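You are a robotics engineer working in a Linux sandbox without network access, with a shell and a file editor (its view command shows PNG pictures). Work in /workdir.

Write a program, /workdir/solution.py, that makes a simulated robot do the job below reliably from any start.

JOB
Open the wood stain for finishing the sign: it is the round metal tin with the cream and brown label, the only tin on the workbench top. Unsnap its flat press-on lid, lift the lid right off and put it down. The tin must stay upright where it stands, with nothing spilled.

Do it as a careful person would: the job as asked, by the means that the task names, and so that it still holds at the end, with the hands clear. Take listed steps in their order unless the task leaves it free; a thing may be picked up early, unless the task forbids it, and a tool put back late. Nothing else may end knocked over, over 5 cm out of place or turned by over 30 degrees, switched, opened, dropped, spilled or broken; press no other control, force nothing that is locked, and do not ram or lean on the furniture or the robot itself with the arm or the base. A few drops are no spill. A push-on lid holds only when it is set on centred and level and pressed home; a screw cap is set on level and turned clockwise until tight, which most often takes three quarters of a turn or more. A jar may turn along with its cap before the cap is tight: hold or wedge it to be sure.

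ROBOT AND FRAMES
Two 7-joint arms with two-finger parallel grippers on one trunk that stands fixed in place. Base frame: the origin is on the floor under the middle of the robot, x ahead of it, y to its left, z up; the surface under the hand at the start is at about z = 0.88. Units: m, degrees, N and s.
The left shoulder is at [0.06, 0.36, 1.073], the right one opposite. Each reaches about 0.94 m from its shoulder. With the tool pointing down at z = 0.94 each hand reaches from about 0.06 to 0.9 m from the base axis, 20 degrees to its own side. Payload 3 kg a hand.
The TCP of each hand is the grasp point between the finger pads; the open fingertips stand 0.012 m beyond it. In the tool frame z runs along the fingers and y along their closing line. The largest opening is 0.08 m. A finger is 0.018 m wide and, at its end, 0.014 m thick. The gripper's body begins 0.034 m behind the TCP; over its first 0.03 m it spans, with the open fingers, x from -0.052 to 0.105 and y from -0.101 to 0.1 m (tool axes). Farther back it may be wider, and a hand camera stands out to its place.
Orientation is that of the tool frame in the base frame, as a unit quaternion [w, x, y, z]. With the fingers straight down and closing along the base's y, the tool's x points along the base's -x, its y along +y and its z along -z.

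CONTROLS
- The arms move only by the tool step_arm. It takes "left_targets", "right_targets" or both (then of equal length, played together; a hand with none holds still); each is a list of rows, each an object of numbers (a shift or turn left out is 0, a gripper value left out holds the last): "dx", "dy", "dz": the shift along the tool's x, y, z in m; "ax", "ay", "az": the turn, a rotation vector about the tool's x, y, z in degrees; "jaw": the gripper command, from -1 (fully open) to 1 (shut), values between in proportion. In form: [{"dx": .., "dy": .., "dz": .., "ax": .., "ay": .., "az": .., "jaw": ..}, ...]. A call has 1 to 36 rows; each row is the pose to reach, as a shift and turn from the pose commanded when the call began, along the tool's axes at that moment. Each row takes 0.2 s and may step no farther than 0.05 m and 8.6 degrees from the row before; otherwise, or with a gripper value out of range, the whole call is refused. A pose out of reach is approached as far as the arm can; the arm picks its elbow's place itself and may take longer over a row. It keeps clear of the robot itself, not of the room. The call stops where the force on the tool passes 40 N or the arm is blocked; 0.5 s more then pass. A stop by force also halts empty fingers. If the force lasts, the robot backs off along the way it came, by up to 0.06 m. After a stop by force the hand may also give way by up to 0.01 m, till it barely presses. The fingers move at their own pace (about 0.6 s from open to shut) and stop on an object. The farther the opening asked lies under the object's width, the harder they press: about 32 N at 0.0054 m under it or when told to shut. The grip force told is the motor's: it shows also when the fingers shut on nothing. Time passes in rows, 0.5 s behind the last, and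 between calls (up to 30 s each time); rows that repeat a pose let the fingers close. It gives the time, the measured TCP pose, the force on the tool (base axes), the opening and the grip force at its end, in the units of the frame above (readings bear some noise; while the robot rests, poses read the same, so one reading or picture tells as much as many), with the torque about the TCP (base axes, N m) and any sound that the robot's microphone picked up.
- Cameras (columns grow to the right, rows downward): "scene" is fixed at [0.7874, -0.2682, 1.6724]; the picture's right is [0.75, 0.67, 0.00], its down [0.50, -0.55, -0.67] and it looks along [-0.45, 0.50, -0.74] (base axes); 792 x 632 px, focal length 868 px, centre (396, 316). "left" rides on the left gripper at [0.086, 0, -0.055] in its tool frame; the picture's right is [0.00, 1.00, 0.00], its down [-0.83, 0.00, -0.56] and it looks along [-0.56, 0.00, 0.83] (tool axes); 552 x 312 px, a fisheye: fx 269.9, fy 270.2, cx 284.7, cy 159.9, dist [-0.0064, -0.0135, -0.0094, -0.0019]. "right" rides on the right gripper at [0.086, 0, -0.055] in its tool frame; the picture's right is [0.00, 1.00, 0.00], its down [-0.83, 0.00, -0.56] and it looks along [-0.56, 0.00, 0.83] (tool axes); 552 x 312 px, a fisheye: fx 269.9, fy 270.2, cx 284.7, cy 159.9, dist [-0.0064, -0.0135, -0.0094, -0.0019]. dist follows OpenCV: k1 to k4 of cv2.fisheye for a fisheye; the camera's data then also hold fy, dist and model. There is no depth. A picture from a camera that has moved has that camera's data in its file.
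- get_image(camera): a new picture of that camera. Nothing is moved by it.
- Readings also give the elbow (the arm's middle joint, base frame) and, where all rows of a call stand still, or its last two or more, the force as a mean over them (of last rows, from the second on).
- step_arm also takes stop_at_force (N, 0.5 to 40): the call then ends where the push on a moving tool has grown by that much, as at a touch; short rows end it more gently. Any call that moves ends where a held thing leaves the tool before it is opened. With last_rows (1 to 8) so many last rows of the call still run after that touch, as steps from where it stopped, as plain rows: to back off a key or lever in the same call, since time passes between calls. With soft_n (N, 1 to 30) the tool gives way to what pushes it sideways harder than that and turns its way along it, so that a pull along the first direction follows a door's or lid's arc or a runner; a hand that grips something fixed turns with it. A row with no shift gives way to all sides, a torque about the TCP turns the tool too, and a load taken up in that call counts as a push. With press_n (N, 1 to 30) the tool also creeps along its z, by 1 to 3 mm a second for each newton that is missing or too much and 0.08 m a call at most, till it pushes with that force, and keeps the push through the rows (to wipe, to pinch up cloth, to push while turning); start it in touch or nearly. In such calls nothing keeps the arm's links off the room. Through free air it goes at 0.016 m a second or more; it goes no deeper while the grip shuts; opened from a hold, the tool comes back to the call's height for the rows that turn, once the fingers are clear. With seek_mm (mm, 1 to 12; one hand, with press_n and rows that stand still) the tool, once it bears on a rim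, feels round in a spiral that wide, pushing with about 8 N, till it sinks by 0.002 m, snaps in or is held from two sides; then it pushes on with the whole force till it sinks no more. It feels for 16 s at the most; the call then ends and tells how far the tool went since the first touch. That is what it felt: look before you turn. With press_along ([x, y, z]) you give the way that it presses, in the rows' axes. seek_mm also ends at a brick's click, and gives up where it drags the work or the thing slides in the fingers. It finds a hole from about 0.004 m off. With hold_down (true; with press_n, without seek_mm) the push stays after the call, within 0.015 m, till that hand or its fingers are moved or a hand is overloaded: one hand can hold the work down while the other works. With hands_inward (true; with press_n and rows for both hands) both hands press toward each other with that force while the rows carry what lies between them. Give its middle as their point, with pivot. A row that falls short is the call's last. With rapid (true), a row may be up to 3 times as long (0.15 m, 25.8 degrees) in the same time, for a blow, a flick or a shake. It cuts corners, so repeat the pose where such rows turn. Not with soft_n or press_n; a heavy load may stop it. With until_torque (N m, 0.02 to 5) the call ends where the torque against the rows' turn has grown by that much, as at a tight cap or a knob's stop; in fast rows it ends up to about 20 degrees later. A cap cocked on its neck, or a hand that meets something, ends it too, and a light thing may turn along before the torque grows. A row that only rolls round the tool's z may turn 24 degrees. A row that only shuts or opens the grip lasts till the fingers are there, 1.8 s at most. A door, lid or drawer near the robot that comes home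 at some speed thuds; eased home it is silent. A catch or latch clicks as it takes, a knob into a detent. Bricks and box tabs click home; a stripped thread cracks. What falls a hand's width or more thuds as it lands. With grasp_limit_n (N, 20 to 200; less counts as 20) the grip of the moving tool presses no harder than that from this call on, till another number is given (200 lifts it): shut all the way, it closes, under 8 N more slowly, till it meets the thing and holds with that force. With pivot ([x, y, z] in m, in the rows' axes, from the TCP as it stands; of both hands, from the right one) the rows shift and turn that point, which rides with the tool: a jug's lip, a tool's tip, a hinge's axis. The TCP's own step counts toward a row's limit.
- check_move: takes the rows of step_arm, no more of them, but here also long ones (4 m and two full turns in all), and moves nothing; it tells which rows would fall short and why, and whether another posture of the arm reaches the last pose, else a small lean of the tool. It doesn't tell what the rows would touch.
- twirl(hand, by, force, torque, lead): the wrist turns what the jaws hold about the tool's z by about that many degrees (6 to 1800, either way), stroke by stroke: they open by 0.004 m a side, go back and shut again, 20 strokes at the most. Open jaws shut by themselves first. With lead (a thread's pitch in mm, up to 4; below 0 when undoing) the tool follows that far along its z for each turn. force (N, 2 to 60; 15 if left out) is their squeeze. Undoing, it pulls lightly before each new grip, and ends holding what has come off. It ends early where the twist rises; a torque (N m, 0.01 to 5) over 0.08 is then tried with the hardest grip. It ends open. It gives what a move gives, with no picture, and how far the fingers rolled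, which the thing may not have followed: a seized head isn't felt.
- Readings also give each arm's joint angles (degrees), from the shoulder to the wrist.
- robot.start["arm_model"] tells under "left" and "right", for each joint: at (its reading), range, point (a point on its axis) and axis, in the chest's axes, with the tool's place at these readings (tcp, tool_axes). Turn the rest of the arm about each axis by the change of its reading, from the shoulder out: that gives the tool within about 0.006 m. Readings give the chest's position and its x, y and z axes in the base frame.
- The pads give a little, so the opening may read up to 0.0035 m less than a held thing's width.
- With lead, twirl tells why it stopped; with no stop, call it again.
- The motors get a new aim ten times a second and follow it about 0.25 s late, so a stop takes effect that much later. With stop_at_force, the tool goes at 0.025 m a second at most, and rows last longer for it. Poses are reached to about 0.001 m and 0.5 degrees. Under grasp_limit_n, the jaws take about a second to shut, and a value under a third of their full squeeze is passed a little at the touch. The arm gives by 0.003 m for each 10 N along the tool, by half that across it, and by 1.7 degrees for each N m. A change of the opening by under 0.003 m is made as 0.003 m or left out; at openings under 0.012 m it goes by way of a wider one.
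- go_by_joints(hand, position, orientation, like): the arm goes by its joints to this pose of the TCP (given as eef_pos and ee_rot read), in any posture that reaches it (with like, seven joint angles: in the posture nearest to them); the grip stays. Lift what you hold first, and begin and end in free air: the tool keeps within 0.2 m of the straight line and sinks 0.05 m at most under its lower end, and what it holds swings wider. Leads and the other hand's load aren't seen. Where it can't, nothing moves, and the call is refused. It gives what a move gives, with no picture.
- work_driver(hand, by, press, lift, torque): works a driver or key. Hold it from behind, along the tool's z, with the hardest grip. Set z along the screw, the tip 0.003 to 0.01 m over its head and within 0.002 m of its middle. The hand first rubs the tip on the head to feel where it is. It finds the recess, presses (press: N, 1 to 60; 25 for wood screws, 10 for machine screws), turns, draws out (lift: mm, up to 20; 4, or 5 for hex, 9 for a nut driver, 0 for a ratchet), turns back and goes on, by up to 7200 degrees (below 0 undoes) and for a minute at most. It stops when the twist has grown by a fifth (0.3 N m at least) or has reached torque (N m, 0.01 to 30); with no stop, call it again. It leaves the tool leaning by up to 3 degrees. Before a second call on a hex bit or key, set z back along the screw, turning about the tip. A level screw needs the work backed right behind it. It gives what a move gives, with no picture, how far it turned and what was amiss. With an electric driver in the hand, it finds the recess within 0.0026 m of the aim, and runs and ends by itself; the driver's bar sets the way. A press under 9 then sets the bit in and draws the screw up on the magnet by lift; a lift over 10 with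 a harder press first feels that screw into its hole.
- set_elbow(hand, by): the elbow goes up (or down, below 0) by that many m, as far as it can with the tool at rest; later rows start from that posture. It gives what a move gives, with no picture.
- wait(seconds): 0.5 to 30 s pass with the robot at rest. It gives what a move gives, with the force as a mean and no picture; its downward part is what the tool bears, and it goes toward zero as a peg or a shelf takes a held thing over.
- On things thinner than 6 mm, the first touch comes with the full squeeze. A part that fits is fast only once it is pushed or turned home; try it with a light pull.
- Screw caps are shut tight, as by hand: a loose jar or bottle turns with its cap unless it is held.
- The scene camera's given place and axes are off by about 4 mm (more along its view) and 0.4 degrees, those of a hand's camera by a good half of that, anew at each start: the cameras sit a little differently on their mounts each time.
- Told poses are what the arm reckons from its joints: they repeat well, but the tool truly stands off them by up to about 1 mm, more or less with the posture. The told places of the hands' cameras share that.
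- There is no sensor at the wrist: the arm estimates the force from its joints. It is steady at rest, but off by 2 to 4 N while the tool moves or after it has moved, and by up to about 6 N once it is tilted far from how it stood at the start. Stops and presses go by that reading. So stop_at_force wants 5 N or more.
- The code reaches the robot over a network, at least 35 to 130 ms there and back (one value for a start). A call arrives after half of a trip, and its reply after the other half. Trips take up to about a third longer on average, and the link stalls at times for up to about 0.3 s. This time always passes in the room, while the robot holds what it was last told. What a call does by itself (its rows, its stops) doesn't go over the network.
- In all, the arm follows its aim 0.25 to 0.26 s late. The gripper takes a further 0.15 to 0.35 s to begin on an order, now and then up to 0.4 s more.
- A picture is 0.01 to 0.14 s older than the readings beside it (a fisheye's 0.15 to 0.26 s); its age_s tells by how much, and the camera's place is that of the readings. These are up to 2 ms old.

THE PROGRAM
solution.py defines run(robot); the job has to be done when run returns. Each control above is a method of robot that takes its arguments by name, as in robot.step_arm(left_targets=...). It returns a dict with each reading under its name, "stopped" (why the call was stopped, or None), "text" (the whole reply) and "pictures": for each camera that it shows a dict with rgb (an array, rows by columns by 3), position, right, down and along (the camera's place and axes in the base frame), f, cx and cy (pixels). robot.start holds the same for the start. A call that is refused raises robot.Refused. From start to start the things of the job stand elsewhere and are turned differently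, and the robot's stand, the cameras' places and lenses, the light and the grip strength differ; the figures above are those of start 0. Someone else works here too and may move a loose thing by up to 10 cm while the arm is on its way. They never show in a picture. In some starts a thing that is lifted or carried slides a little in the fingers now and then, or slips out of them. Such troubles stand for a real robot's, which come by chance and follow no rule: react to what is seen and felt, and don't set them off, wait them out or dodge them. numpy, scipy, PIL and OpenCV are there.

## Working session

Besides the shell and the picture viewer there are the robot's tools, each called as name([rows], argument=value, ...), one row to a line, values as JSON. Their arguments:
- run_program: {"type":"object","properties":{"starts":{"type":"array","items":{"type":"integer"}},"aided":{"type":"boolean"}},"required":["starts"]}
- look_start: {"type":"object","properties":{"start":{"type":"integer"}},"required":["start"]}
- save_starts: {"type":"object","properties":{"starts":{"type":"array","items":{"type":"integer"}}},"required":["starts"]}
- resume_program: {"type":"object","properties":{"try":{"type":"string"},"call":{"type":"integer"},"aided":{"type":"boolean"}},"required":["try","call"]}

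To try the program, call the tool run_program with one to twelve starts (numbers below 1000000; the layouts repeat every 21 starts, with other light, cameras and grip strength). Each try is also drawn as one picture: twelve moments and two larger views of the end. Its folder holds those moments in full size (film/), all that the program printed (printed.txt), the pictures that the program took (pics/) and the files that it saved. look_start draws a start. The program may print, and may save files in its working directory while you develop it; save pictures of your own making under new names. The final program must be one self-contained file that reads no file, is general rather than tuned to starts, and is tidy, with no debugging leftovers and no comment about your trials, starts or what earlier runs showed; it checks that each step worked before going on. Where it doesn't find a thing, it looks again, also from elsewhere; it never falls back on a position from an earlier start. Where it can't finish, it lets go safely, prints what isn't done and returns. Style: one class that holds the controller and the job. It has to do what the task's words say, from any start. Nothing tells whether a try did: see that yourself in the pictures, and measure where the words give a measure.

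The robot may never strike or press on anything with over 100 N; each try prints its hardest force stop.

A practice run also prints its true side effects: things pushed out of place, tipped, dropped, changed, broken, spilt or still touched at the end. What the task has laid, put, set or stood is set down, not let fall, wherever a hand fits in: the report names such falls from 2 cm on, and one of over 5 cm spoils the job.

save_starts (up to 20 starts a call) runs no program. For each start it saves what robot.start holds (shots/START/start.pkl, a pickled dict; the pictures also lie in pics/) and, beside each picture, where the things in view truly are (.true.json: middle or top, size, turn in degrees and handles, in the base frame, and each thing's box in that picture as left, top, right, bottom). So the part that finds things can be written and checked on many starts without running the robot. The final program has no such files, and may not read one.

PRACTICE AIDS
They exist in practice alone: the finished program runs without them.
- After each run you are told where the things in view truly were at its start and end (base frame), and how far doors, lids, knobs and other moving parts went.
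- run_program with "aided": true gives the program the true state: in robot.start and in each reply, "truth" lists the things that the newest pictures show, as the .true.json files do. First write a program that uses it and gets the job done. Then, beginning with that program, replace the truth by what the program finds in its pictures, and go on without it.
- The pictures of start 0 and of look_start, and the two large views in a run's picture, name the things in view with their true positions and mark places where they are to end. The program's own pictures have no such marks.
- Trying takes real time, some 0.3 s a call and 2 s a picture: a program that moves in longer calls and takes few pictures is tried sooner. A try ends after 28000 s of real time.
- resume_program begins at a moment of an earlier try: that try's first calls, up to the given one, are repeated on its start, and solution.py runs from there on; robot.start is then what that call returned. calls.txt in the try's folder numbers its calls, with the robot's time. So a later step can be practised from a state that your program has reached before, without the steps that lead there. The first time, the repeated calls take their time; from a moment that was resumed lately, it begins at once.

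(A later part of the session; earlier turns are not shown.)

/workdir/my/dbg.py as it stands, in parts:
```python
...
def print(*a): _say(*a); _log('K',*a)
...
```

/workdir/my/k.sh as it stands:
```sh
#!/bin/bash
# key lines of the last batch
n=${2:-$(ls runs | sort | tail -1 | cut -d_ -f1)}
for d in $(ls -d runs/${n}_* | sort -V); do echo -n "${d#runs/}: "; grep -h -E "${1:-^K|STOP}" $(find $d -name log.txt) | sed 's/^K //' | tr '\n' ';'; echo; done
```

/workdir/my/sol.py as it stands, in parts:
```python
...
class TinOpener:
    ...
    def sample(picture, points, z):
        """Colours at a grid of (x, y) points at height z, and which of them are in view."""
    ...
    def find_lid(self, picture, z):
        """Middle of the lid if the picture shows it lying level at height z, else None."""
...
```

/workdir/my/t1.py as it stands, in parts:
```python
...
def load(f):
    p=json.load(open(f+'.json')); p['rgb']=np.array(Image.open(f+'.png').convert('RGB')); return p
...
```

```bash
cd /workdir && cp my/sol.py my/sol_v9.py; my/k.sh "K (loc|seat|drive|clamp|lift|popped)|STOP" | sed -e 's/lid-tin//g' -e 's/ tin[^;]*//g' -e 's/True/T/g' -e 's/False/F/g' -e 's/  */ /g' | cut -c1-260; sed -n 1,22p runs/051_start164/log.txt | cut -c1-80
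```

```text
051_start17: loc [-1.9 -0.4] ;seat T 12.0;drive T P o8;popped [ 0. -3. 8.] tilt 4;clamp T h44.0 H10;clamped [ 1. -6. 16.] tilt 12;lift T [-66. -7. 67.] tilt 5;
051_start38: loc [0.5 0.1] ;seat T 12.0;drive T P o18;popped [-2. -5. 12.] tilt 0;clamp T h46.7 H14;clamped [-1. -9. 14.] tilt 3;lift T [-74. -8. 68.] tilt 17;
051_start59: loc [ 0.8 -1.4] ;seat T 12.0;drive T P o12;popped [ 2. -2. 8.] tilt 5;clamp T h44.1 H8;clamped [ 3. -6. 12.] tilt 14;lift T [-70. -6. 65.] tilt 7;
051_start80: loc [0.2 0.6] ;seat T 12.0;drive T P o6;popped [-2. -3. 4.] tilt 3;clamp T h45.4 H10;clamped [-2. -6. 12.] tilt 13;lift T [-73. -7. 64.] tilt 7;
051_start143: loc [ 0.1 -0.1] ;seat T 12.0;drive T P o8;popped [-1. -2. 5.] tilt 5;clamp T h44.7 H11;clamped [ 0. -6. 13.] tilt 13;lift T [-72. -7. 65.] tilt 6;
051_start164: loc [1.3 5.7] ;seat F 12.0;loc [0.8 5.5] ;seat T -15.0;drive T P o12;popped [ 0. 2. 12.] tilt 3;clamp T h45.1 H13;clamped [ 1. 8. 16.] tilt 9;lift T [-81. 6. 68.] tilt 5;
051_start185: loc [ 0.3 -1.4] ;seat T 12.0;drive T P o8;popped [0. 0. 4.] tilt 5;clamp T h44.8 H12;clamped [ 1. -5. 12.] tilt 14;lift T [-70. -6. 65.] tilt 5;
051_start206: loc [ 0.1 -0.6] ;seat T 12.0;drive T P o10;popped [ 1. -2. 7.] tilt 3;clamp T h44.8 H9;clamped [ 2. -5. 14.] tilt 11;lift T [-68. -7. 65.] tilt 6;
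051_start227: loc [2.2 1.4] ;seat T 12.0;drive T P o10;popped [2. 0. 6.] tilt 8;clamp T h45.0 H10;clamped [ 4. -5. 12.] tilt 14;lift T [-73. -5. 65.] tilt 7;
051_start248: loc [ 0.5 -0.6] ;seat T 12.0;drive T P o6;popped [ 2. -1. 4.] tilt 4;clamp T h44.6 H11;clamped [ 3. -5. 12.] tilt 14;lift T [-68. -5. 64.] tilt 6;
K cal [1.7 1.2] lean11
  cmd h31.0 z13.0 a0 | h31.3 z[13.4 13. ] H1 
  cmd h31.0 z13.0 a0 | h30.4 z[12.7 12.8] H-1 
  cmd h31.0 z7.0 a0 | h30.8 z[10.6 10.5] H0 
  cmd h50.0 z50.0 a0 | h49.6 z[50.3 50.1] H0 
K touch True 1002.6
K loc [1.3 5.7] 
  cmd h60.0 z-7.5 a0 | h59.9 z[-7.7 -7.1] H0 
  cmd h60.0 z-7.5 a12 | h59.5 z[-7.9 -7.2] H1 
  cmd h60.0 z-7.5 a12 | h60.1 z[-7.6 -8. ] H1 
  cmd h49.5 z-7.5 a12 | h52.6 z[-7.4 -7.6] H6 
  cmd h60.0 z-7.5 a12 | h59.7 z[-7.4 -8.2] H-1 
W r12=52.6
  cmd h60.0 z[-3.  -6.5] a12 | h59.8 z[-2.9 -7.5] H-1 
  cmd h60.0 z[-3.  -6.5] a12 | h60.4 z[-3.  -6.4] H-0 
  cmd h49.5 z[-3.  -6.5] a12 | h51.3 z[-2.1 -6.2] H4 
  cmd h49.5 z[-5.  -6.5] a12 | h51.3 z[-2.2 -6.2] H5 
  cmd h47.0 z[-4.7 -6.5] a12 | h50.9 z[-1.9 -6.1] H8 
K seat False 12.0
  cmd h60.0 z[-4.7 -6.5] a12 | h60.4 z[-4.6 -5.8] H-1 
  cmd h72.0 z60.0 a12 | h72.4 z[59.9 61. ] H-1 
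K loc [0.8 5.5] 
```

```bash
cd /workdir && python3 - <<'E'
import sys,glob,json; sys.path.insert(0,'my')
import numpy as np,cv2
from sol import TinOpener as T
t=T.__new__(T)
ims=[]
for f in sorted(glob.glob('runs/051_start164/pics/*left.json')):
    p=json.load(open(f)); p['rgb']=cv2.imread(f.replace('.json','.png'))[...,::-1]
    if 1.09<p['position'][2]<1.16:
        m=t.find_lid(p,1.001); print(f[-13:],p['position'],p['along'],None if m is None else m.round(4))
        ims.append(p['rgb'][::-1,::-1,::-1][60:312,100:452])
cv2.imwrite('my/v.png',np.hstack(ims[1:4]))
E
grep -E "K (lift|clamped|popped)" runs/051_start164/log.txt; grep -h "K loc\|K cal\|K touch" runs/050_start164/log.txt
```

```text
002_left.json [0.7177, 0.1141, 1.1236] [0.9026, -0.2787, -0.3281] [0.8633 0.0116 1.001 ]
005_left.json [0.8416, 0.1938, 1.1239] [0.367, -0.8704, -0.3283] [0.8644 0.0151 1.001 ]
021_left.json [0.8446, 0.1846, 1.1247] [0.363, -0.8703, -0.3328] [0.864  0.0197 1.001 ]
040_left.json [0.8441, 0.1892, 1.1234] [0.3707, -0.8692, -0.3272] [0.8635 0.0264 1.001 ]
K popped  [ 0.  2. 12.] tilt 3 tin 
K clamped  [ 1.  8. 16.] tilt 9 tin 
K lift True lid-tin [-81.   6.  68.] tilt 5 tin [0.868, 0.021]
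K cal [1.7 1.4] lean11
K touch True 1002.2
K loc [1.2 4.3] 
```

View /workdir/my/v.png

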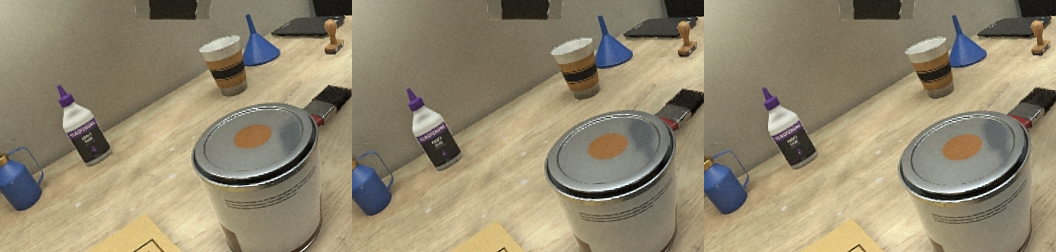

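```bash
cd /workdir && python3 - <<'E'
import sys,glob,json; sys.path.insert(0,'my')
import numpy as np,cv2
from sol import TinOpener as T
ims=[]
g=np.stack(np.meshgrid(np.linspace(0.945,0.785,330),np.linspace(-0.06,0.1,330)),-1)
for n in ('005','021'):
    f=f'runs/051_start164/pics/{n}_left.json'
    p=json.load(open(f)); p['rgb']=cv2.imread(f.replace('.json','.png')); print(p['age_s'])
    ims.append(T.sample(p,g,1.001)[0].astype(np.uint8))
cv2.imwrite('my/v.png',np.hstack(ims))
E
sed -n 1,24p runs/051_start164/calls.txt | tr '\n' ';'
```

```text
0.232
0.24
1 3.7 s step_arm;2 3.8 s get_image;3 6.3 s step_arm;4 6.4 s get_image;5 8.0 s step_arm;6 10.0 s step_arm;7 11.0 s step_arm;8 12.3 s step_arm;9 13.9 s step_arm;10 17.8 s step_arm;11 17.9 s get_image;12 18.1 s get_image;13 21.4 s step_arm;14 21.5 s get_image;15 21.6 s get_image;16 25.8 s step_arm;17 25.9 s get_image;18 27.5 s step_arm;19 29.5 s step_arm;20 30.9 s step_arm;21 32.0 s step_arm;22 34.2 s step_arm;23 35.6 s step_arm;24 37.3 s step_arm;
```

View /workdir/my/v.png

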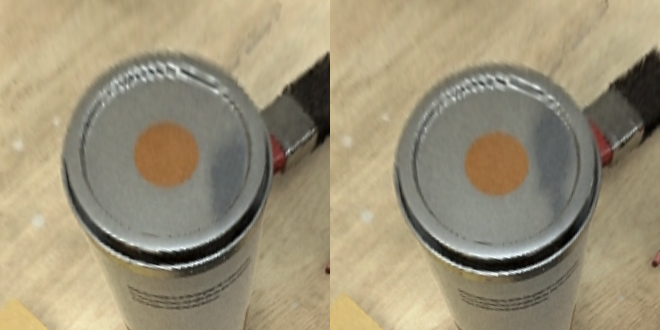

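```bash
cd /workdir && cat my/sol.py my/dbg.py > solution.py
```

```text
(no output)
```

run_program(starts=[306,307,308,309,310,311,312,313,314,315,316,317], aided=true)

```text
start 306: the program ran to its end; ended at 80 s after 51 calls; force stops 0; side effects: none; picture: runs/052_start306/film.png
truly, at the start (base frame, m): wood stain tin middle [0.609, -0.032, 0.938], turned 178.0 degrees; lid middle [0.609, -0.032, 0.999], turned 178.0 degrees; index card middle [0.63, -0.44, 0.881], turned -86.0 degrees; pencil middle [0.57, -0.2, 0.884], turned -78.0 degrees; rubber stamp middle [0.77, -0.44, 0.919], turned -90.0 degrees; paint brush middle [0.72, -0.191, 0.888], turned -95.0 degrees; double-sided sign middle [0.683, 0.171, 0.886], turned -88.0 degrees; stirring rod middle [0.8, -0.191, 0.883], turned -85.0 degrees; steel parts dish middle [0.66, -0.64, 0.901], turned 0.0 degrees; paper cup middle [0.95, -0.251, 0.936], turned 0.0 degrees
truly, at the end (base frame, m): wood stain tin middle [0.609, -0.036, 0.938], turned 180.0 degrees; pencil middle [0.57, -0.2, 0.884], turned -78.0 degrees; paint brush middle [0.72, -0.191, 0.888], turned -95.0 degrees; double-sided sign middle [0.683, 0.171, 0.886], turned -88.0 degrees; stirring rod middle [0.8, -0.191, 0.883], turned -85.0 degrees; lid middle [0.558, 0.362, 0.882], turned 154.0 degrees; index card middle [0.63, -0.44, 0.881], turned -86.0 degrees; paper cup middle [0.95, -0.251, 0.936], turned 0.0 degrees; glue bottle middle [0.98, 0.12, 0.967], turned -90.0 degrees; rubber stamp middle [0.77, -0.44, 0.919], turned -90.0 degrees
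truly, parts that move: vice jaw slides from 0 (shut) to 80 (open) mm: -0 at the start, -0 to -0 on the way, -0 at the end; vice screw bar turns from 0 (shut) to 200 (open) degrees: -0 at the start, -0 to -0 on the way, -0 at the end
Done: the tin stands open and its lid lies on the bench.

start 307: the program ran to its end; ended at 81 s after 50 calls; force stops 0; side effects: none; picture: runs/052_start307/film.png
truly, at the start (base frame, m): wood stain tin middle [0.595, -0.003, 0.938], turned -4.0 degrees; lid middle [0.595, -0.003, 0.999], turned -4.0 degrees; double-sided sign middle [0.683, 0.313, 0.886], turned -88.0 degrees; pencil middle [0.57, -0.2, 0.884], turned -78.0 degrees; index card middle [0.63, -0.44, 0.881], turned -86.0 degrees; paint brush middle [0.72, -0.049, 0.888], turned -95.0 degrees; left workbench drawer middle [0.667, 0.329, 0.759], slid to 0.0 (shut 0.0, open 0.385); stirring rod middle [0.8, -0.049, 0.883], turned -85.0 degrees
truly, at the end (base frame, m): wood stain tin middle [0.595, -0.007, 0.938], turned 0.0 degrees; paint brush middle [0.72, -0.049, 0.888], turned -95.0 degrees; pencil middle [0.57, -0.2, 0.884], turned -78.0 degrees; stirring rod middle [0.8, -0.049, 0.883], turned -85.0 degrees; double-sided sign middle [0.683, 0.313, 0.886], turned -88.0 degrees; lid middle [0.536, -0.332, 0.882], turned -11.0 degrees; paper cup middle [0.95, -0.109, 0.936], turned 0.0 degrees; glue bottle middle [0.98, 0.12, 0.967], turned -90.0 degrees; index card middle [0.63, -0.44, 0.881], turned -86.0 degrees
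truly, parts that move: left workbench drawer slides from 0 (shut) to 385 (open) mm: 0 at the start, 0 to 0 on the way, 0 at the end; right workbench drawer slides from 0 (shut) to 385 (open) mm: 0 at the start, 0 to 0 on the way, 0 at the end; vice jaw slides from 0 (shut) to 80 (open) mm: -0 at the start, -0 to -0 on the way, -0 at the end; vice screw bar turns from 0 (shut) to 200 (open) degrees: -0 at the start, -0 to -0 on the way, -0 at the end
Done: the tin stands open and its lid lies on the bench.

start 308: the program ran to its end; ended at 80 s after 49 calls; force stops 0; side effects: none; picture: runs/052_start308/film.png
truly, at the start (base frame, m): wood stain tin middle [0.643, 0.032, 0.938], turned -175.0 degrees; lid middle [0.643, 0.032, 0.999], turned -175.0 degrees; pencil middle [0.62, -0.2, 0.884], turned -78.0 degrees; double-sided sign middle [0.733, 0.276, 0.886], turned -88.0 degrees; paint brush middle [0.77, -0.086, 0.888], turned -95.0 degrees; index card middle [0.68, -0.44, 0.881], turned -86.0 degrees; vice jaw middle [0.535, 0.62, 0.95], slid to -0.0 (shut 0.0, open 0.08); vice screw bar middle [0.46, 0.62, 0.926], turned to -0.0 degrees (shut 0.0, open 200.0); left workbench drawer middle [0.717, 0.329, 0.759], slid to 0.0 (shut 0.0, open 0.385); stirring rod middle [0.85, -0.086, 0.883], turned -85.0 degrees; rubber stamp middle [0.82, -0.44, 0.919], turned -90.0 degrees
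truly, at the end (base frame, m): wood stain tin middle [0.645, 0.033, 0.938], turned -170.0 degrees; paint brush middle [0.77, -0.086, 0.888], turned -95.0 degrees; pencil middle [0.62, -0.2, 0.884], turned -78.0 degrees; double-sided sign middle [0.733, 0.276, 0.886], turned -88.0 degrees; stirring rod middle [0.85, -0.086, 0.883], turned -85.0 degrees; lid middle [0.594, -0.337, 0.882], turned -154.0 degrees; paper cup middle [1.0, -0.146, 0.936], turned 0.0 degrees; glue bottle middle [1.03, 0.12, 0.967], turned -90.0 degrees
truly, parts that move: vice jaw slides from 0 (shut) to 80 (open) mm: -0 at the start, -0 to -0 on the way, -0 at the end; vice screw bar turns from 0 (shut) to 200 (open) degrees: -0 at the start, -0 to -0 on the way, -0 at the end; left workbench drawer slides from 0 (shut) to 385 (open) mm: 0 at the start, 0 to 0 on the way, 0 at the end; right workbench drawer slides from 0 (shut) to 385 (open) mm: 0 at the start, 0 to 0 on the way, 0 at the end
Done: the tin stands open and its lid lies on the bench.

start 309: the program ran to its end; ended at 82 s after 50 calls; force stops 0; side effects: none; picture: runs/052_start309/film.png
truly, at the start (base frame, m): wood stain tin middle [0.606, 0.077, 0.938], turned 72.0 degrees; lid middle [0.606, 0.077, 0.999], turned 72.0 degrees; double-sided sign middle [0.683, 0.286, 0.886], turned -88.0 degrees; pencil middle [0.57, -0.25, 0.884], turned -78.0 degrees; paint brush middle [0.72, -0.076, 0.888], turned -95.0 degrees; vice jaw middle [0.485, 0.57, 0.95], slid to -0.0 (shut 0.0, open 0.08); vice screw bar middle [0.41, 0.57, 0.926], turned to -0.0 degrees (shut 0.0, open 200.0); stirring rod middle [0.8, -0.076, 0.883], turned -85.0 degrees; index card middle [0.63, -0.49, 0.881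], turned -86.0 degrees
truly, at the end (base frame, m): wood stain tin middle [0.606, 0.08, 0.938], turned 68.0 degrees; paint brush middle [0.72, -0.076, 0.888], turned -95.0 degrees; double-sided sign middle [0.683, 0.286, 0.886], turned -88.0 degrees; stirring rod middle [0.8, -0.076, 0.883], turned -85.0 degrees; pencil middle [0.57, -0.25, 0.884], turned -78.0 degrees; paper cup middle [0.95, -0.136, 0.936], turned 0.0 degrees; glue bottle middle [0.98, 0.07, 0.967], turned -90.0 degrees; oil can middle [0.98, 0.28, 0.973], turned -80.0 degrees
truly, parts that move: vice jaw slides from 0 (shut) to 80 (open) mm: -0 at the start, -0 to -0 on the way, -0 at the end; vice screw bar turns from 0 (shut) to 200 (open) degrees: -0 at the start, -0 to -0 on the way, -0 at the end; left workbench drawer slides from 0 (shut) to 385 (open) mm: 0 at the start, 0 to 0 on the way, 0 at the end; right workbench drawer slides from 0 (shut) to 385 (open) mm: 0 at the start, 0 to 0 on the way, 0 at the end
Done: the tin stands open and its lid lies on the bench.

start 310: the program ran to its end; ended at 80 s after 50 calls; force stops 0; side effects: none; picture: runs/052_start310/film.png
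truly, at the start (base frame, m): wood stain tin middle [0.649, 0.106, 0.938], turned -99.0 degrees; lid middle [0.649, 0.106, 0.999], turned -99.0 degrees; pencil middle [0.62, -0.15, 0.884], turned -78.0 degrees; double-sided sign middle [0.733, 0.449, 0.886], turned -88.0 degrees; paint brush middle [0.77, 0.087, 0.888], turned -95.0 degrees; vice jaw middle [0.535, 0.67, 0.95], slid to -0.0 (shut 0.0, open 0.08)
truly, at the end (base frame, m): wood stain tin middle [0.648, 0.107, 0.938], turned -101.0 degrees; paint brush middle [0.77, 0.087, 0.888], turned -95.0 degrees; pencil middle [0.62, -0.15, 0.884], turned -78.0 degrees; stirring rod middle [0.85, 0.087, 0.883], turned -85.0 degrees; double-sided sign middle [0.733, 0.449, 0.886], turned -88.0 degrees; paper cup middle [1.0, 0.027, 0.936], turned 0.0 degrees; lid middle [0.593, -0.287, 0.882], turned -101.0 degrees; glue bottle middle [1.03, 0.17, 0.967], turned -90.0 degrees
truly, parts that move: vice jaw slides from 0 (shut) to 80 (open) mm: -0 at the start, -0 to -0 on the way, -0 at the end; left workbench drawer slides from 0 (shut) to 385 (open) mm: 0 at the start, 0 to 0 on the way, 0 at the end; right workbench drawer slides from 0 (shut) to 385 (open) mm: 0 at the start, 0 to 0 on the way, 0 at the end; vice screw bar turns from 0 (shut) to 200 (open) degrees: -0 at the start, -0 to -0 on the way, -0 at the end
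Done: the tin stands open and its lid lies on the bench.

start 311: the program ran to its end; ended at 74 s after 46 calls; force stops 0; side effects: none; picture: runs/052_start311/film.png
truly, at the start (base frame, m): wood stain tin middle [0.866, 0.011, 0.938], turned -45.0 degrees; index card middle [0.559, -0.332, 0.881], turned -131.0 degrees; pencil middle [0.686, -0.12, 0.884], turned -123.0 degrees; rubber stamp middle [0.658, -0.431, 0.919], turned -135.0 degrees; paint brush middle [0.803, -0.152, 0.888], turned -140.0 degrees; steel parts dish middle [0.438, -0.495, 0.901], turned -45.0 degrees; stirring rod middle [0.859, -0.209, 0.883], turned -130.0 degrees; lid middle [0.866, 0.011, 0.999], turned -45.0 degrees; right workbench drawer middle [0.663, -0.28, 0.759], slid to 0.0 (shut 0.0, open 0.385); paper cup middle [0.923, -0.357, 0.936], turned -45.0 degrees
truly, at the end (base frame, m): wood stain tin middle [0.866, 0.009, 0.938], turned -46.0 degrees; paint brush middle [0.803, -0.152, 0.888], turned -140.0 degrees; stirring rod middle [0.859, -0.209, 0.883], turned -130.0 degrees; double-sided sign middle [1.032, 0.13, 0.886], turned -133.0 degrees; pencil middle [0.686, -0.12, 0.884], turned -123.0 degrees; paper cup middle [0.923, -0.357, 0.936], turned -45.0 degrees; glue bottle middle [1.202, -0.184, 0.967], turned -135.0 degrees; lid middle [0.57, -0.207, 0.882], turned -56.0 degrees
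truly, parts that move: right workbench drawer slides from 0 (shut) to 385 (open) mm: 0 at the start, 0 to 0 on the way, 0 at the end; kitchen scale tare button slides from 0 (shut) to 2 (open) mm: -0 at the start, -0 to -0 on the way, -0 at the end
Done: the tin stands open and its lid lies on the bench.

start 312: the program ran to its end; ended at 164 s after 102 calls; force stops 0; side effects: none; picture: runs/052_start312/film.png
truly, at the start (base frame, m): wood stain tin middle [0.583, -0.041, 0.938], turned 179.0 degrees; lid middle [0.583, -0.041, 0.999], turned 179.0 degrees; pencil middle [0.57, -0.25, 0.884], turned -78.0 degrees; paint brush middle [0.72, -0.104, 0.888], turned -95.0 degrees; index card middle [0.63, -0.49, 0.881], turned -86.0 degrees; stirring rod middle [0.8, -0.104, 0.883], turned -85.0 degrees; double-sided sign middle [0.683, 0.258, 0.886], turned -88.0 degrees; rubber stamp middle [0.77, -0.49, 0.919], turned -90.0 degrees; paper cup middle [0.95, -0.164, 0.936], turned 0.0 degrees
truly, at the end (base frame, m): wood stain tin middle [0.584, -0.043, 0.938], turned 180.0 degrees; paint brush middle [0.72, -0.104, 0.888], turned -95.0 degrees; pencil middle [0.57, -0.25, 0.884], turned -78.0 degrees; stirring rod middle [0.8, -0.104, 0.883], turned -85.0 degrees; double-sided sign middle [0.683, 0.258, 0.886], turned -88.0 degrees; lid middle [0.539, -0.378, 0.882], turned -175.0 degrees; paper cup middle [0.95, -0.164, 0.936], turned 0.0 degrees; glue bottle middle [0.98, 0.07, 0.967], turned -90.0 degrees; index card middle [0.63, -0.49, 0.881], turned -86.0 degrees
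truly, parts that move: vice jaw slides from 0 (shut) to 80 (open) mm: -0 at the start, -0 to -0 on the way, -0 at the end; vice screw bar turns from 0 (shut) to 200 (open) degrees: -0 at the start, -0 to -0 on the way, -0 at the end; left workbench drawer slides from 0 (shut) to 385 (open) mm: 0 at the start, 0 to 0 on the way, 0 at the end; right workbench drawer slides from 0 (shut) to 385 (open) mm: 0 at the start, 0 to 0 on the way, 0 at the end
Done: the tin stands open and its lid lies on the bench.

start 313: the program ran to its end; ended at 80 s after 50 calls; force stops 0; side effects: none; picture: runs/052_start313/film.png
truly, at the start (base frame, m): wood stain tin middle [0.581, 0.07, 0.938], turned 0.0 degrees; lid middle [0.581, 0.07, 0.999], turned 0.0 degrees; pencil middle [0.57, -0.15, 0.884], turned -78.0 degrees; double-sided sign middle [0.614, 0.272, 0.886], turned -88.0 degrees; paint brush middle [0.651, -0.09, 0.888], turned -95.0 degrees; stirring rod middle [0.731, -0.09, 0.883], turned -85.0 degrees; index card middle [0.63, -0.39, 0.881], turned -86.0 degrees; vice jaw middle [0.485, 0.67, 0.95], slid to -0.0 (shut 0.0, open 0.08); rubber stamp middle [0.77, -0.39, 0.919], turned -90.0 degrees; paper cup middle [0.881, -0.15, 0.936], turned 0.0 degrees
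truly, at the end (base frame, m): wood stain tin middle [0.582, 0.072, 0.938], turned 0.0 degrees; paint brush middle [0.651, -0.09, 0.888], turned -95.0 degrees; double-sided sign middle [0.614, 0.272, 0.886], turned -88.0 degrees; pencil middle [0.57, -0.15, 0.884], turned -78.0 degrees; stirring rod middle [0.731, -0.09, 0.883], turned -85.0 degrees; paper cup middle [0.881, -0.15, 0.936], turned 0.0 degrees; lid middle [0.539, -0.313, 0.882], turned 41.0 degrees; glue bottle middle [0.98, 0.17, 0.967], turned -90.0 degrees
truly, parts that move: vice jaw slides from 0 (shut) to 80 (open) mm: -0 at the start, -0 to -0 on the way, -0 at the end; vice screw bar turns from 0 (shut) to 200 (open) degrees: -0 at the start, -0 to -0 on the way, -0 at the end; left workbench drawer slides from 0 (shut) to 385 (open) mm: 0 at the start, 0 to 0 on the way, 0 at the end; right workbench drawer slides from 0 (shut) to 385 (open) mm: 0 at the start, 0 to 0 on the way, 0 at the end
Done: the tin stands open and its lid lies on the bench.

start 314: the program ran to its end; ended at 240 s after 161 calls; force stops 0; side effects: none; picture: runs/052_start314/film.png
truly, at the start (base frame, m): wood stain tin middle [0.578, 0.02, 0.938], turned 0.0 degrees; pencil middle [0.57, -0.2, 0.884], turned -78.0 degrees; paint brush middle [0.648, -0.14, 0.888], turned -95.0 degrees; lid middle [0.578, 0.02, 0.999], turned 0.0 degrees; stirring rod middle [0.728, -0.14, 0.883], turned -85.0 degrees; index card middle [0.63, -0.44, 0.881], turned -86.0 degrees; double-sided sign middle [0.611, 0.222, 0.886], turned -88.0 degrees; rubber stamp middle [0.77, -0.44, 0.919], turned -90.0 degrees; paper cup middle [0.878, -0.2, 0.936], turned 0.0 degrees; vice jaw middle [0.485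, 0.62, 0.95], slid to -0.0 (shut 0.0, open 0.08)
truly, at the end (base frame, m): wood stain tin middle [0.587, -0.001, 0.938], turned -1.0 degrees; lid middle [0.586, -0.005, 1.0], turned -2.0 degrees; paint brush middle [0.648, -0.14, 0.888], turned -95.0 degrees; pencil middle [0.57, -0.2, 0.884], turned -78.0 degrees; stirring rod middle [0.728, -0.14, 0.883], turned -85.0 degrees; double-sided sign middle [0.611, 0.222, 0.886], turned -88.0 degrees; paper cup middle [0.878, -0.2, 0.936], turned 0.0 degrees; index card middle [0.63, -0.44, 0.881], turned -86.0 degrees; rubber stamp middle [0.77, -0.44, 0.919], turned -90.0 degrees; glue bottle middle [0.98, 0.12, 0.967], turned -90.0 degrees
truly, parts that move: vice jaw slides from 0 (shut) to 80 (open) mm: -0 at the start, -0 to -0 on the way, -0 at the end; vice screw bar turns from 0 (shut) to 200 (open) degrees: -0 at the start, -0 to -0 on the way, -0 at the end; left workbench drawer slides from 0 (shut) to 385 (open) mm: 0 at the start, 0 to 0 on the way, 0 at the end; right workbench drawer slides from 0 (shut) to 385 (open) mm: 0 at the start, 0 to 0 on the way, 0 at the end
Not done: the lid couldn't be lifted off

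start 315: the program ran to its end; ended at 185 s after 108 calls; force stops 1, the hardest at 40 N; side effects: none; picture: runs/052_start315/film.png
truly, at the start (base frame, m): wood stain tin middle [0.541, 0.048, 0.938], turned -9.0 degrees; lid middle [0.541, 0.048, 0.999], turned -9.0 degrees; pencil middle [0.57, -0.15, 0.884], turned -78.0 degrees; double-sided sign middle [0.683, 0.401, 0.886], turned -88.0 degrees; index card middle [0.63, -0.39, 0.881], turned -86.0 degrees; rubber stamp middle [0.77, -0.39, 0.919], turned -90.0 degrees; paint brush middle [0.72, 0.039, 0.888], turned -95.0 degrees; funnel middle [0.98, -0.32, 0.942], turned 0.0 degrees; stirring rod middle [0.8, 0.039, 0.883], turned -85.0 degrees; left workbench drawer middle [0.667, 0.379, 0.759], slid to 0.0 (shut 0.0, open 0.385)
truly, at the end (base frame, m): wood stain tin middle [0.544, 0.045, 0.938], turned -11.0 degrees; pencil middle [0.57, -0.15, 0.884], turned -78.0 degrees; paint brush middle [0.72, 0.039, 0.888], turned -95.0 degrees; stirring rod middle [0.8, 0.039, 0.883], turned -85.0 degrees; double-sided sign middle [0.683, 0.401, 0.886], turned -88.0 degrees; lid middle [0.535, -0.346, 0.882], turned -11.0 degrees; index card middle [0.63, -0.39, 0.881], turned -86.0 degrees
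truly, parts that move: left workbench drawer slides from 0 (shut) to 385 (open) mm: 0 at the start, 0 to 0 on the way, 0 at the end; vice jaw slides from 0 (shut) to 80 (open) mm: -0 at the start, -0 to -0 on the way, -0 at the end; vice screw bar turns from 0 (shut) to 200 (open) degrees: -0 at the start, -0 to -0 on the way, -0 at the end; right workbench drawer slides from 0 (shut) to 385 (open) mm: 0 at the start, 0 to 0 on the way, 0 at the end
Done: the tin stands open and its lid lies on the bench.

start 316: the program ran to its end; ended at 78 s after 48 calls; force stops 0; side effects: none; picture: runs/052_start316/film.png
truly, at the start (base frame, m): wood stain tin middle [0.527, -0.036, 0.938], turned 175.0 degrees; pencil middle [0.57, -0.2, 0.884], turned -78.0 degrees; index card middle [0.63, -0.44, 0.881], turned -86.0 degrees; lid middle [0.527, -0.036, 0.999], turned 175.0 degrees; rubber stamp middle [0.77, -0.44, 0.919], turned -90.0 degrees; double-sided sign middle [0.683, 0.315, 0.886], turned -88.0 degrees; paint brush middle [0.72, -0.047, 0.888], turned -95.0 degrees; right workbench drawer middle [0.667, -0.329, 0.759], slid to 0.0 (shut 0.0, open 0.385); steel parts dish middle [0.66, -0.64, 0.901], turned 0.0 degrees; stirring rod middle [0.8, -0.047, 0.883], turned -85.0 degrees
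truly, at the end (base frame, m): wood stain tin middle [0.528, -0.038, 0.938], turned 179.0 degrees; pencil middle [0.57, -0.2, 0.884], turned -78.0 degrees; paint brush middle [0.72, -0.047, 0.888], turned -95.0 degrees; lid middle [0.545, -0.338, 0.882], turned 169.0 degrees; stirring rod middle [0.8, -0.047, 0.883], turned -85.0 degrees; double-sided sign middle [0.683, 0.315, 0.886], turned -88.0 degrees; index card middle [0.63, -0.44, 0.881], turned -86.0 degrees
truly, parts that move: right workbench drawer slides from 0 (shut) to 385 (open) mm: 0 at the start, 0 to 0 on the way, 0 at the end; vice jaw slides from 0 (shut) to 80 (open) mm: -0 at the start, -0 to -0 on the way, -0 at the end; vice screw bar turns from 0 (shut) to 200 (open) degrees: -0 at the start, -0 to -0 on the way, -0 at the end; left workbench drawer slides from 0 (shut) to 385 (open) mm: 0 at the start, 0 to 0 on the way, 0 at the end; kitchen scale tare button slides from 0 (shut) to 2 (open) mm: -0 at the start, -0 to -0 on the way, -0 at the end
Done: the tin stands open and its lid lies on the bench.

start 317: the program ran to its end; ended at 78 s after 49 calls; force stops 0; side effects: none; picture: runs/052_start317/film.png
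truly, at the start (base frame, m): wood stain tin middle [0.527, 0.08, 0.938], turned 99.0 degrees; lid middle [0.527, 0.08, 0.999], turned 99.0 degrees; pencil middle [0.57, -0.2, 0.884], turned -78.0 degrees; paint brush middle [0.72, -0.085, 0.888], turned -95.0 degrees; double-sided sign middle [0.683, 0.277, 0.886], turned -88.0 degrees; stirring rod middle [0.8, -0.085, 0.883], turned -85.0 degrees; vice jaw middle [0.485, 0.62, 0.95], slid to -0.0 (shut 0.0, open 0.08); index card middle [0.63, -0.44, 0.881], turned -86.0 degrees; rubber stamp middle [0.77, -0.44, 0.919], turned -90.0 degrees; paper cup middle [0.95, -0.145, 0.936], turned 0.0 degrees; vice screw bar middle [0.41, 0.62, 0.926], turned to -0.0 degrees (shut 0.0, open 200.0); left workbench drawer middle [0.667, 0.329, 0.759], slid to 0.0 (shut 0.0, open 0.385)
truly, at the end (base frame, m): wood stain tin middle [0.528, 0.081, 0.938], turned 102.0 degrees; double-sided sign middle [0.683, 0.277, 0.886], turned -88.0 degrees; pencil middle [0.57, -0.2, 0.884], turned -78.0 degrees; paint brush middle [0.72, -0.085, 0.888], turned -95.0 degrees; stirring rod middle [0.8, -0.085, 0.883], turned -85.0 degrees; lid middle [0.544, -0.341, 0.882], turned 102.0 degrees; left workbench drawer middle [0.667, 0.329, 0.759], slid to 0.0 (shut 0.0, open 0.385)
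truly, parts that move: vice jaw slides from 0 (shut) to 80 (open) mm: -0 at the start, -0 to -0 on the way, -0 at the end; vice screw bar turns from 0 (shut) to 200 (open) degrees: -0 at the start, -0 to -0 on the way, -0 at the end; left workbench drawer slides from 0 (shut) to 385 (open) mm: 0 at the start, 0 to 0 on the way, 0 at the end; right workbench drawer slides from 0 (shut) to 385 (open) mm: 0 at the start, 0 to 0 on the way, 0 at the end
Done: the tin stands open and its lid lies on the bench.
```

```bash
cd /workdir && my/k.sh "K (seat|drive|clamp|lift)|STOP" | sed -e 's/lid-tin//g' -e 's/ tin[^;]*//g' -e 's/True/T/g' -e 's/False/F/g' -e 's/  */ /g' | cut -c1-250; for s in 312 314 315; do echo == $s; awk '/K seat/{n++} n==1' runs/052_start$s/log.txt | grep -v "h60\.0\|h72" | sed 's/  */ /g' | awk '{print} /K loc/{exit}' | tail -9 | cut -c1-80; done
```

```text
052_start306: seat T 11.0;drive T P o8;clamp T h44.8 H11;lift T [-1. 5. 65.] tilt 6;
052_start307: seat T 11.0;drive T P o6;clamp T h44.9 H12;lift T [ 0. 5. 65.] tilt 7;
052_start308: seat T 0.0;drive T P o5;clamp T h44.5 H12;lift T [-2. -5. 65.] tilt 5;
052_start309: seat T -11.0;drive T P o6;clamp T h44.7 H10;lift T [-2. -4. 63.] tilt 8;
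052_start310: seat T 0.0;drive T P o8;clamp T h44.8 H12;lift T [ 0. -5. 63.] tilt 7;
052_start311: seat T 12.0;drive T P o8;clamp T h44.5 H10;lift T [-66. -5. 64.] tilt 6;
052_start312: seat T 11.0;drive T P o6;clamp T h44.4 H20;lift F [-1. 7. 0.] tilt 0;seat T 11.0;drive T P o8;clamp T h44.8 H14;lift T [ 2. -4. 64.] tilt 7;
052_start313: seat T -11.0;drive T P o6;clamp T h44.7 H13;lift T [ 0. -4. 64.] tilt 8;
052_start314: seat T -11.0;drive T P o8;clamp T h43.7 H11;lift F [-1. -4. 1.] tilt 3;seat T -11.0;drive F o14;seat F -11.0;seat T -11.0;drive F o14;seat F -11.0;seat T 11.0;drive F o14;
052_start315: seat T 0.0;drive T P o8;clamp F h39.5 H2;seat T 0.0;drive T P o8;clamp T h44.8 H15;lift T [ 0. 4. 64.] tilt 6;STOP stopped in row 4 (left hand): the force on the tool passed its limit at 40 N (th;
052_start316: seat T 11.0;drive T P o5;clamp T h45.0 H14;lift T [ 0. 4. 64.] tilt 9;
052_start317: seat T 0.0;drive T P o6;clamp T h44.6 H15;lift T [ 0. -5. 65.] tilt 7;
== 312
K seat True 11.0
 txt heard: pop
 cmd h46.0 z[-6.5 -4. ] a11 | h49.7 z[-6.7 -0.9] H9 P
K drive True P o6
 cmd h39.0 z[-6.5 3. ] a11 | h44.4 z[-7.2 5.2] H20 P
K clamp True h44.4 H20
 cmd h39.0 z50.0 a11 | h39.1 z[49.9 50.5] H1 P
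K lift False lid-tin [-1. 7. 0.] tilt 0 tin [0.584, -0.049]
K loc [-0.2 -0.2] lid-tin [-1. 7. 0.] tilt 0 tin [0.584, -0.049]
== 314
 txt heard: pop
 cmd h44.0 z[-4. -6.5] a-11 | h48.8 z[-0.1 -6. ] H10 P
K drive True P o8
 txt heard: snap
 cmd h39.0 z[ 3. -6.5] a-11 | h43.7 z[ 6. -7.3] H11 
K clamp True h43.7 H11
 cmd h39.0 z50.0 a-11 | h38.9 z[49.8 49.6] H-1 
K lift False lid-tin [-1. -4. 1.] tilt 3 tin [0.58, 0.027]
K loc [-1.4 -1.4] 
== 315
K seat True 0.0
 cmd h46.0 z[-4. -6.5] a0 | h51.9 z[-3.8 -6.1] H14 
 txt heard: pop
 cmd h44.0 z[-4. -6.5] a0 | h49.3 z[-0.5 -5.6] H14 P
K drive True P o8
 cmd h39.0 z[ 3. -6.5] a0 | h39.5 z[ 2.1 -6. ] H2 P
K clamp False h39.5 H2
K loc [-0. -0.2] lid-tin [-2. -7. 0.] tilt 0 tin [0.539, 0.069]
```

```bash
cd /workdir && for f in runs/03[3-5]*/log.txt runs/04[346]*/log.txt; do grep -B1 "K seat" $f | grep -m1 cmd | sed 's/.*| h[0-9.]* z//; s/ H.*//' ; done | tr -d '[]' | awk 'NF==2{print ($1>$2)?$1:$2}' | sort -g | tr '\n' ' '; echo; grep -B7 -A14 STOP runs/052_start315/log.txt | cut -c1-100; sed -n '/def close_in/,$p' my/sol.py | sed -n '1,112p'
```

```text
-4.1 -4.1 -4. -3.9 -3.9 -3.9 -3.8 -3.8 -3.8 -3.8 -3.7 -3.7 -3.7 -3.7 -3.7 -3.7 -3.7 -3.7 -3.7 -3.7 -3.6 -3.6 -3.6 -3.6 -3.5 -3.5 -3.2 -1.8 
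  cmd h39.0 z[-6.5  3. ] a0 | h44.8 z[-7.9  5.2] H15 P
K clamp True h44.8 H15
  cmd h39.0 z50.0 a0 | h45.5 z[49.2 50.6] H17 P
K lift True lid-tin [ 0.  4. 64.] tilt 6 tin [0.544, 0.045]
  cmd h46.0 z63.0 a0 | h52.4 z[60.7 63.7] H17 P
  cmd h46.0 z-81.3 a0 | h52.5 z[-84.1 -81. ] H15 P
  cmd h46.0 z-91.3 a0 | h52.4 z[-94.2 -90.8] H17 P
STOP stopped in row 4 (left hand): the force on the tool passed its limit at 40 N (th
  cmd h46.0 z-100.3 a0 | h52.7 z[-101.5  -97.7] H4 P
  cmd h46.0 z63.0 a0 | h52.2 z[59.1 65.7] H19 P
  cmd h46.0 z63.0 a0 | h52.3 z[59.7 66.1] H18 P
  cmd h46.0 z-81.3 a0 | h52.4 z[-85.4 -78.8] H18 P
  cmd h46.0 z-91.3 a0 | h52.4 z[-95.1 -89.2] H16 P
  cmd h46.0 z-100.3 a0 | h52.6 z[-101.5  -98. ] H18 P
  cmd h51.0 z-101.8 a0 | h53.0 z[-101.3 -101.1] H8 P
  cmd h58.0 z-101.8 a0 | h57.1 z[-101.2 -101.1] H-2 P
  cmd h63.0 z-98.3 a0 | h62.5 z[-98.1 -98.4] H-1 P
  cmd h63.0 z63.0 a0 | h62.8 z[63.5 62.5] H0 P
K down True [ 535. -350.] 0
K Done: the tin stands open and its lid lies on the bench.
    def close_in(self, half):
        self.settle_tongs()
        self.shift_tongs(round((self.tongs["half"] - half) / 0.0015), half=half)

    def straddle(self, x, clear, **state):
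        """Lower the fingertips on both sides of the tin to just under its rim; False if they meet something."""
        return (self.place_tongs(x=x, y=self.tin[1], z=self.top + 0.02, half=clear + 0.01, **state)
                and self.shift_tongs(6, z=self.top - 0.0075, half=clear)
                and self.feel_tongs()[1].max() < self.top - 0.005)

    def feel_wall(self, axis, clear):
        """Close lightly on the tin along this axis, centre the pair on it and part again; the radius felt."""
        self.shift_tongs(1 + round(abs(axis - self.tongs["axis"]) / 5), axis=axis)
        self.close_in(TIN_RADIUS - 0.0035)
        radius, across = self.feel_tongs()[0], self.heading(axis + 90)
        dx, dy, _ = across * (self.misses().mean(0) @ across)
        self.shift_tongs(3, x=self.tongs["x"] + dx, y=self.tongs["y"] + dy, half=clear)
        return radius

    def refit_lid(self, lid):
        """Centre a lid that has fallen back and press it home: lying loose, it leaves no seam for the wedges."""
        clear = TIN_RADIUS + 0.008 + np.linalg.norm(lid - self.tin)
        if self.straddle(self.tin[0], clear, pitch=CARRY_PITCH):
            for axis in (0,) if self.lean_at_tin() else (0, 40, -40, 40, 0):
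                self.feel_wall(axis, clear)
            self.tin[:2] = self.tongs["x"], self.tongs["y"]
            self.shift_tongs(4, z=self.top + 0.03)
            self.shift_tongs(6, half=0.012, pitch=WEDGE_PITCH)
            self.shift_tongs(10, z=self.top + HEEL - 0.008)
        self.shift_tongs(4, z=self.top + 0.05)

    @staticmethod
    def roles(hand, wedge, prop):
        """Values for (left, right) when `hand` is the wedge and the other one the prop."""
        return np.array([wedge, prop])[::SIDE[hand]]

    def set_wedge(self, count, hand, height, **change):
        """Shift the pair so that the wedge stands so high over the shut lid, and the prop at its place."""
        return self.shift_tongs(count, z=self.top + self.roles(hand, height, PROP), **change)

    def wedge_axes(self, hand):
        """Axes of the pair along which this hand reaches the lid's edge without leaning."""
        if not self.lean_at_tin():
            return 0.0, -np.copysign(11, self.tin[1])
        for axis in SIDE[hand] * np.arange(3.0, 40.0, 3.0):
            bearing = axis + 90 * SIDE[hand]
            if not self.lean_needed(hand, self.tin + LID_RADIUS * self.heading(bearing), bearing, WEDGE_PITCH, 0.0):
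                break
        return axis,

    def seat_wedge(self, lid, hand):
        """Set this hand's fingertips into the seam under the lid and prop the tin's wall with the other's."""
        clear = TIN_RADIUS + 0.007 + abs(lid[1] - self.tin[1])
        if not self.straddle(lid[0], clear, pitch=self.roles(hand, WEDGE_PITCH, PROP_PITCH)):
            return False
        # The tin isn't quite round, and the fingers are steadiest where it is narrowest.
        radius, axis = min((self.feel_wall(axis, clear), axis) for axis in self.wedge_axes(hand))
        if abs(radius - TIN_RADIUS) > 0.004:
            return False
        self.set_wedge(4, hand, -0.003, axis=axis)
        self.close_in(LID_RADIUS - 0.0025)
        self.set_wedge(2, hand, -0.005)
        self.set_wedge(2, hand, -0.0047, half=LID_RADIUS - 0.005)
        return self.feel_tongs()[1].max() < self.top - 0.0028 or self.wedged()

    def wedged(self):
        return self.unsnapped or self.feel_tongs()[0] < LID_RADIUS - 0.003

    def drive_wedge(self, hand):
        """Squeeze, and if need be work the wedge to and fro, till the lid gives."""
        went, axis = True, self.tongs["axis"]
        for overlap in np.arange(0.006, 0.025, 0.002):
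            if went and not self.wedged() and self.feel_tongs()[2] < HARDEST_SQUEEZE:
                went = self.set_wedge(1, hand, -0.004, half=LID_RADIUS - overlap)
        for twist in (5, -5, 5, 0):
            if went and not self.wedged():
                went = self.shift_tongs(4, axis=axis + twist)
        return self.wedged()

    def clamp_lid(self, hand):
        """Follow through over the rim, pushing the lid up onto the propping fingers; True if it is felt between them."""
        self.set_wedge(8, hand, 0.003, half=LID_RADIUS - self.roles(hand, 0.019, 0.007))
        return self.holding()

    def lift_lid(self):
        """True if the lid comes up between the hands and leaves the tin open."""
        below = {**self.tongs, "z": self.top + 0.003}
        self.shift_tongs(10, ease=True, z=self.top + 0.05, x=self.tongs["x"] - 0.007 * self.lean_at_tin())
        held, uncovered = self.holding(), self.stain_shows()
        self.way_back = [below] if held or uncovered else []
        return held and uncovered

    def set_down(self, spots):
        """Carry the lid to the best of the spots that will do; True once it is let go there."""
        carry = np.radians(CARRY_PITCH)
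        self.way_back.append(self.tongs)
        half, high = LID_RADIUS - 0.006, self.top + 0.063
        low = self.top - TIN_HEIGHT + NOTCH * np.sin(carry) + TIP_WIDTH * np.cos(carry)
        for _ in range(12):
            if not spots:
                break
            x, y, axis = spots[0]
            over = dict(x=x, y=y, z=high, half=half, pitch=CARRY_PITCH, axis=axis, back=NOTCH)
            will_do = self.reachable(*self.tongs_path(12, **over), self.tongs_poses(**{**over, "z": low}))
            if will_do:
                self.carry(over)
                if not self.holding():
                    return False
                will_do = self.reachable(*self.tongs_path(12, ease=True, z=low))    # from the posture now taken
            if not will_do:
                spots = [s for s in spots if s[2] != axis or np.hypot(s[0] - x, s[1] - y) > 0.025]
                continue
```

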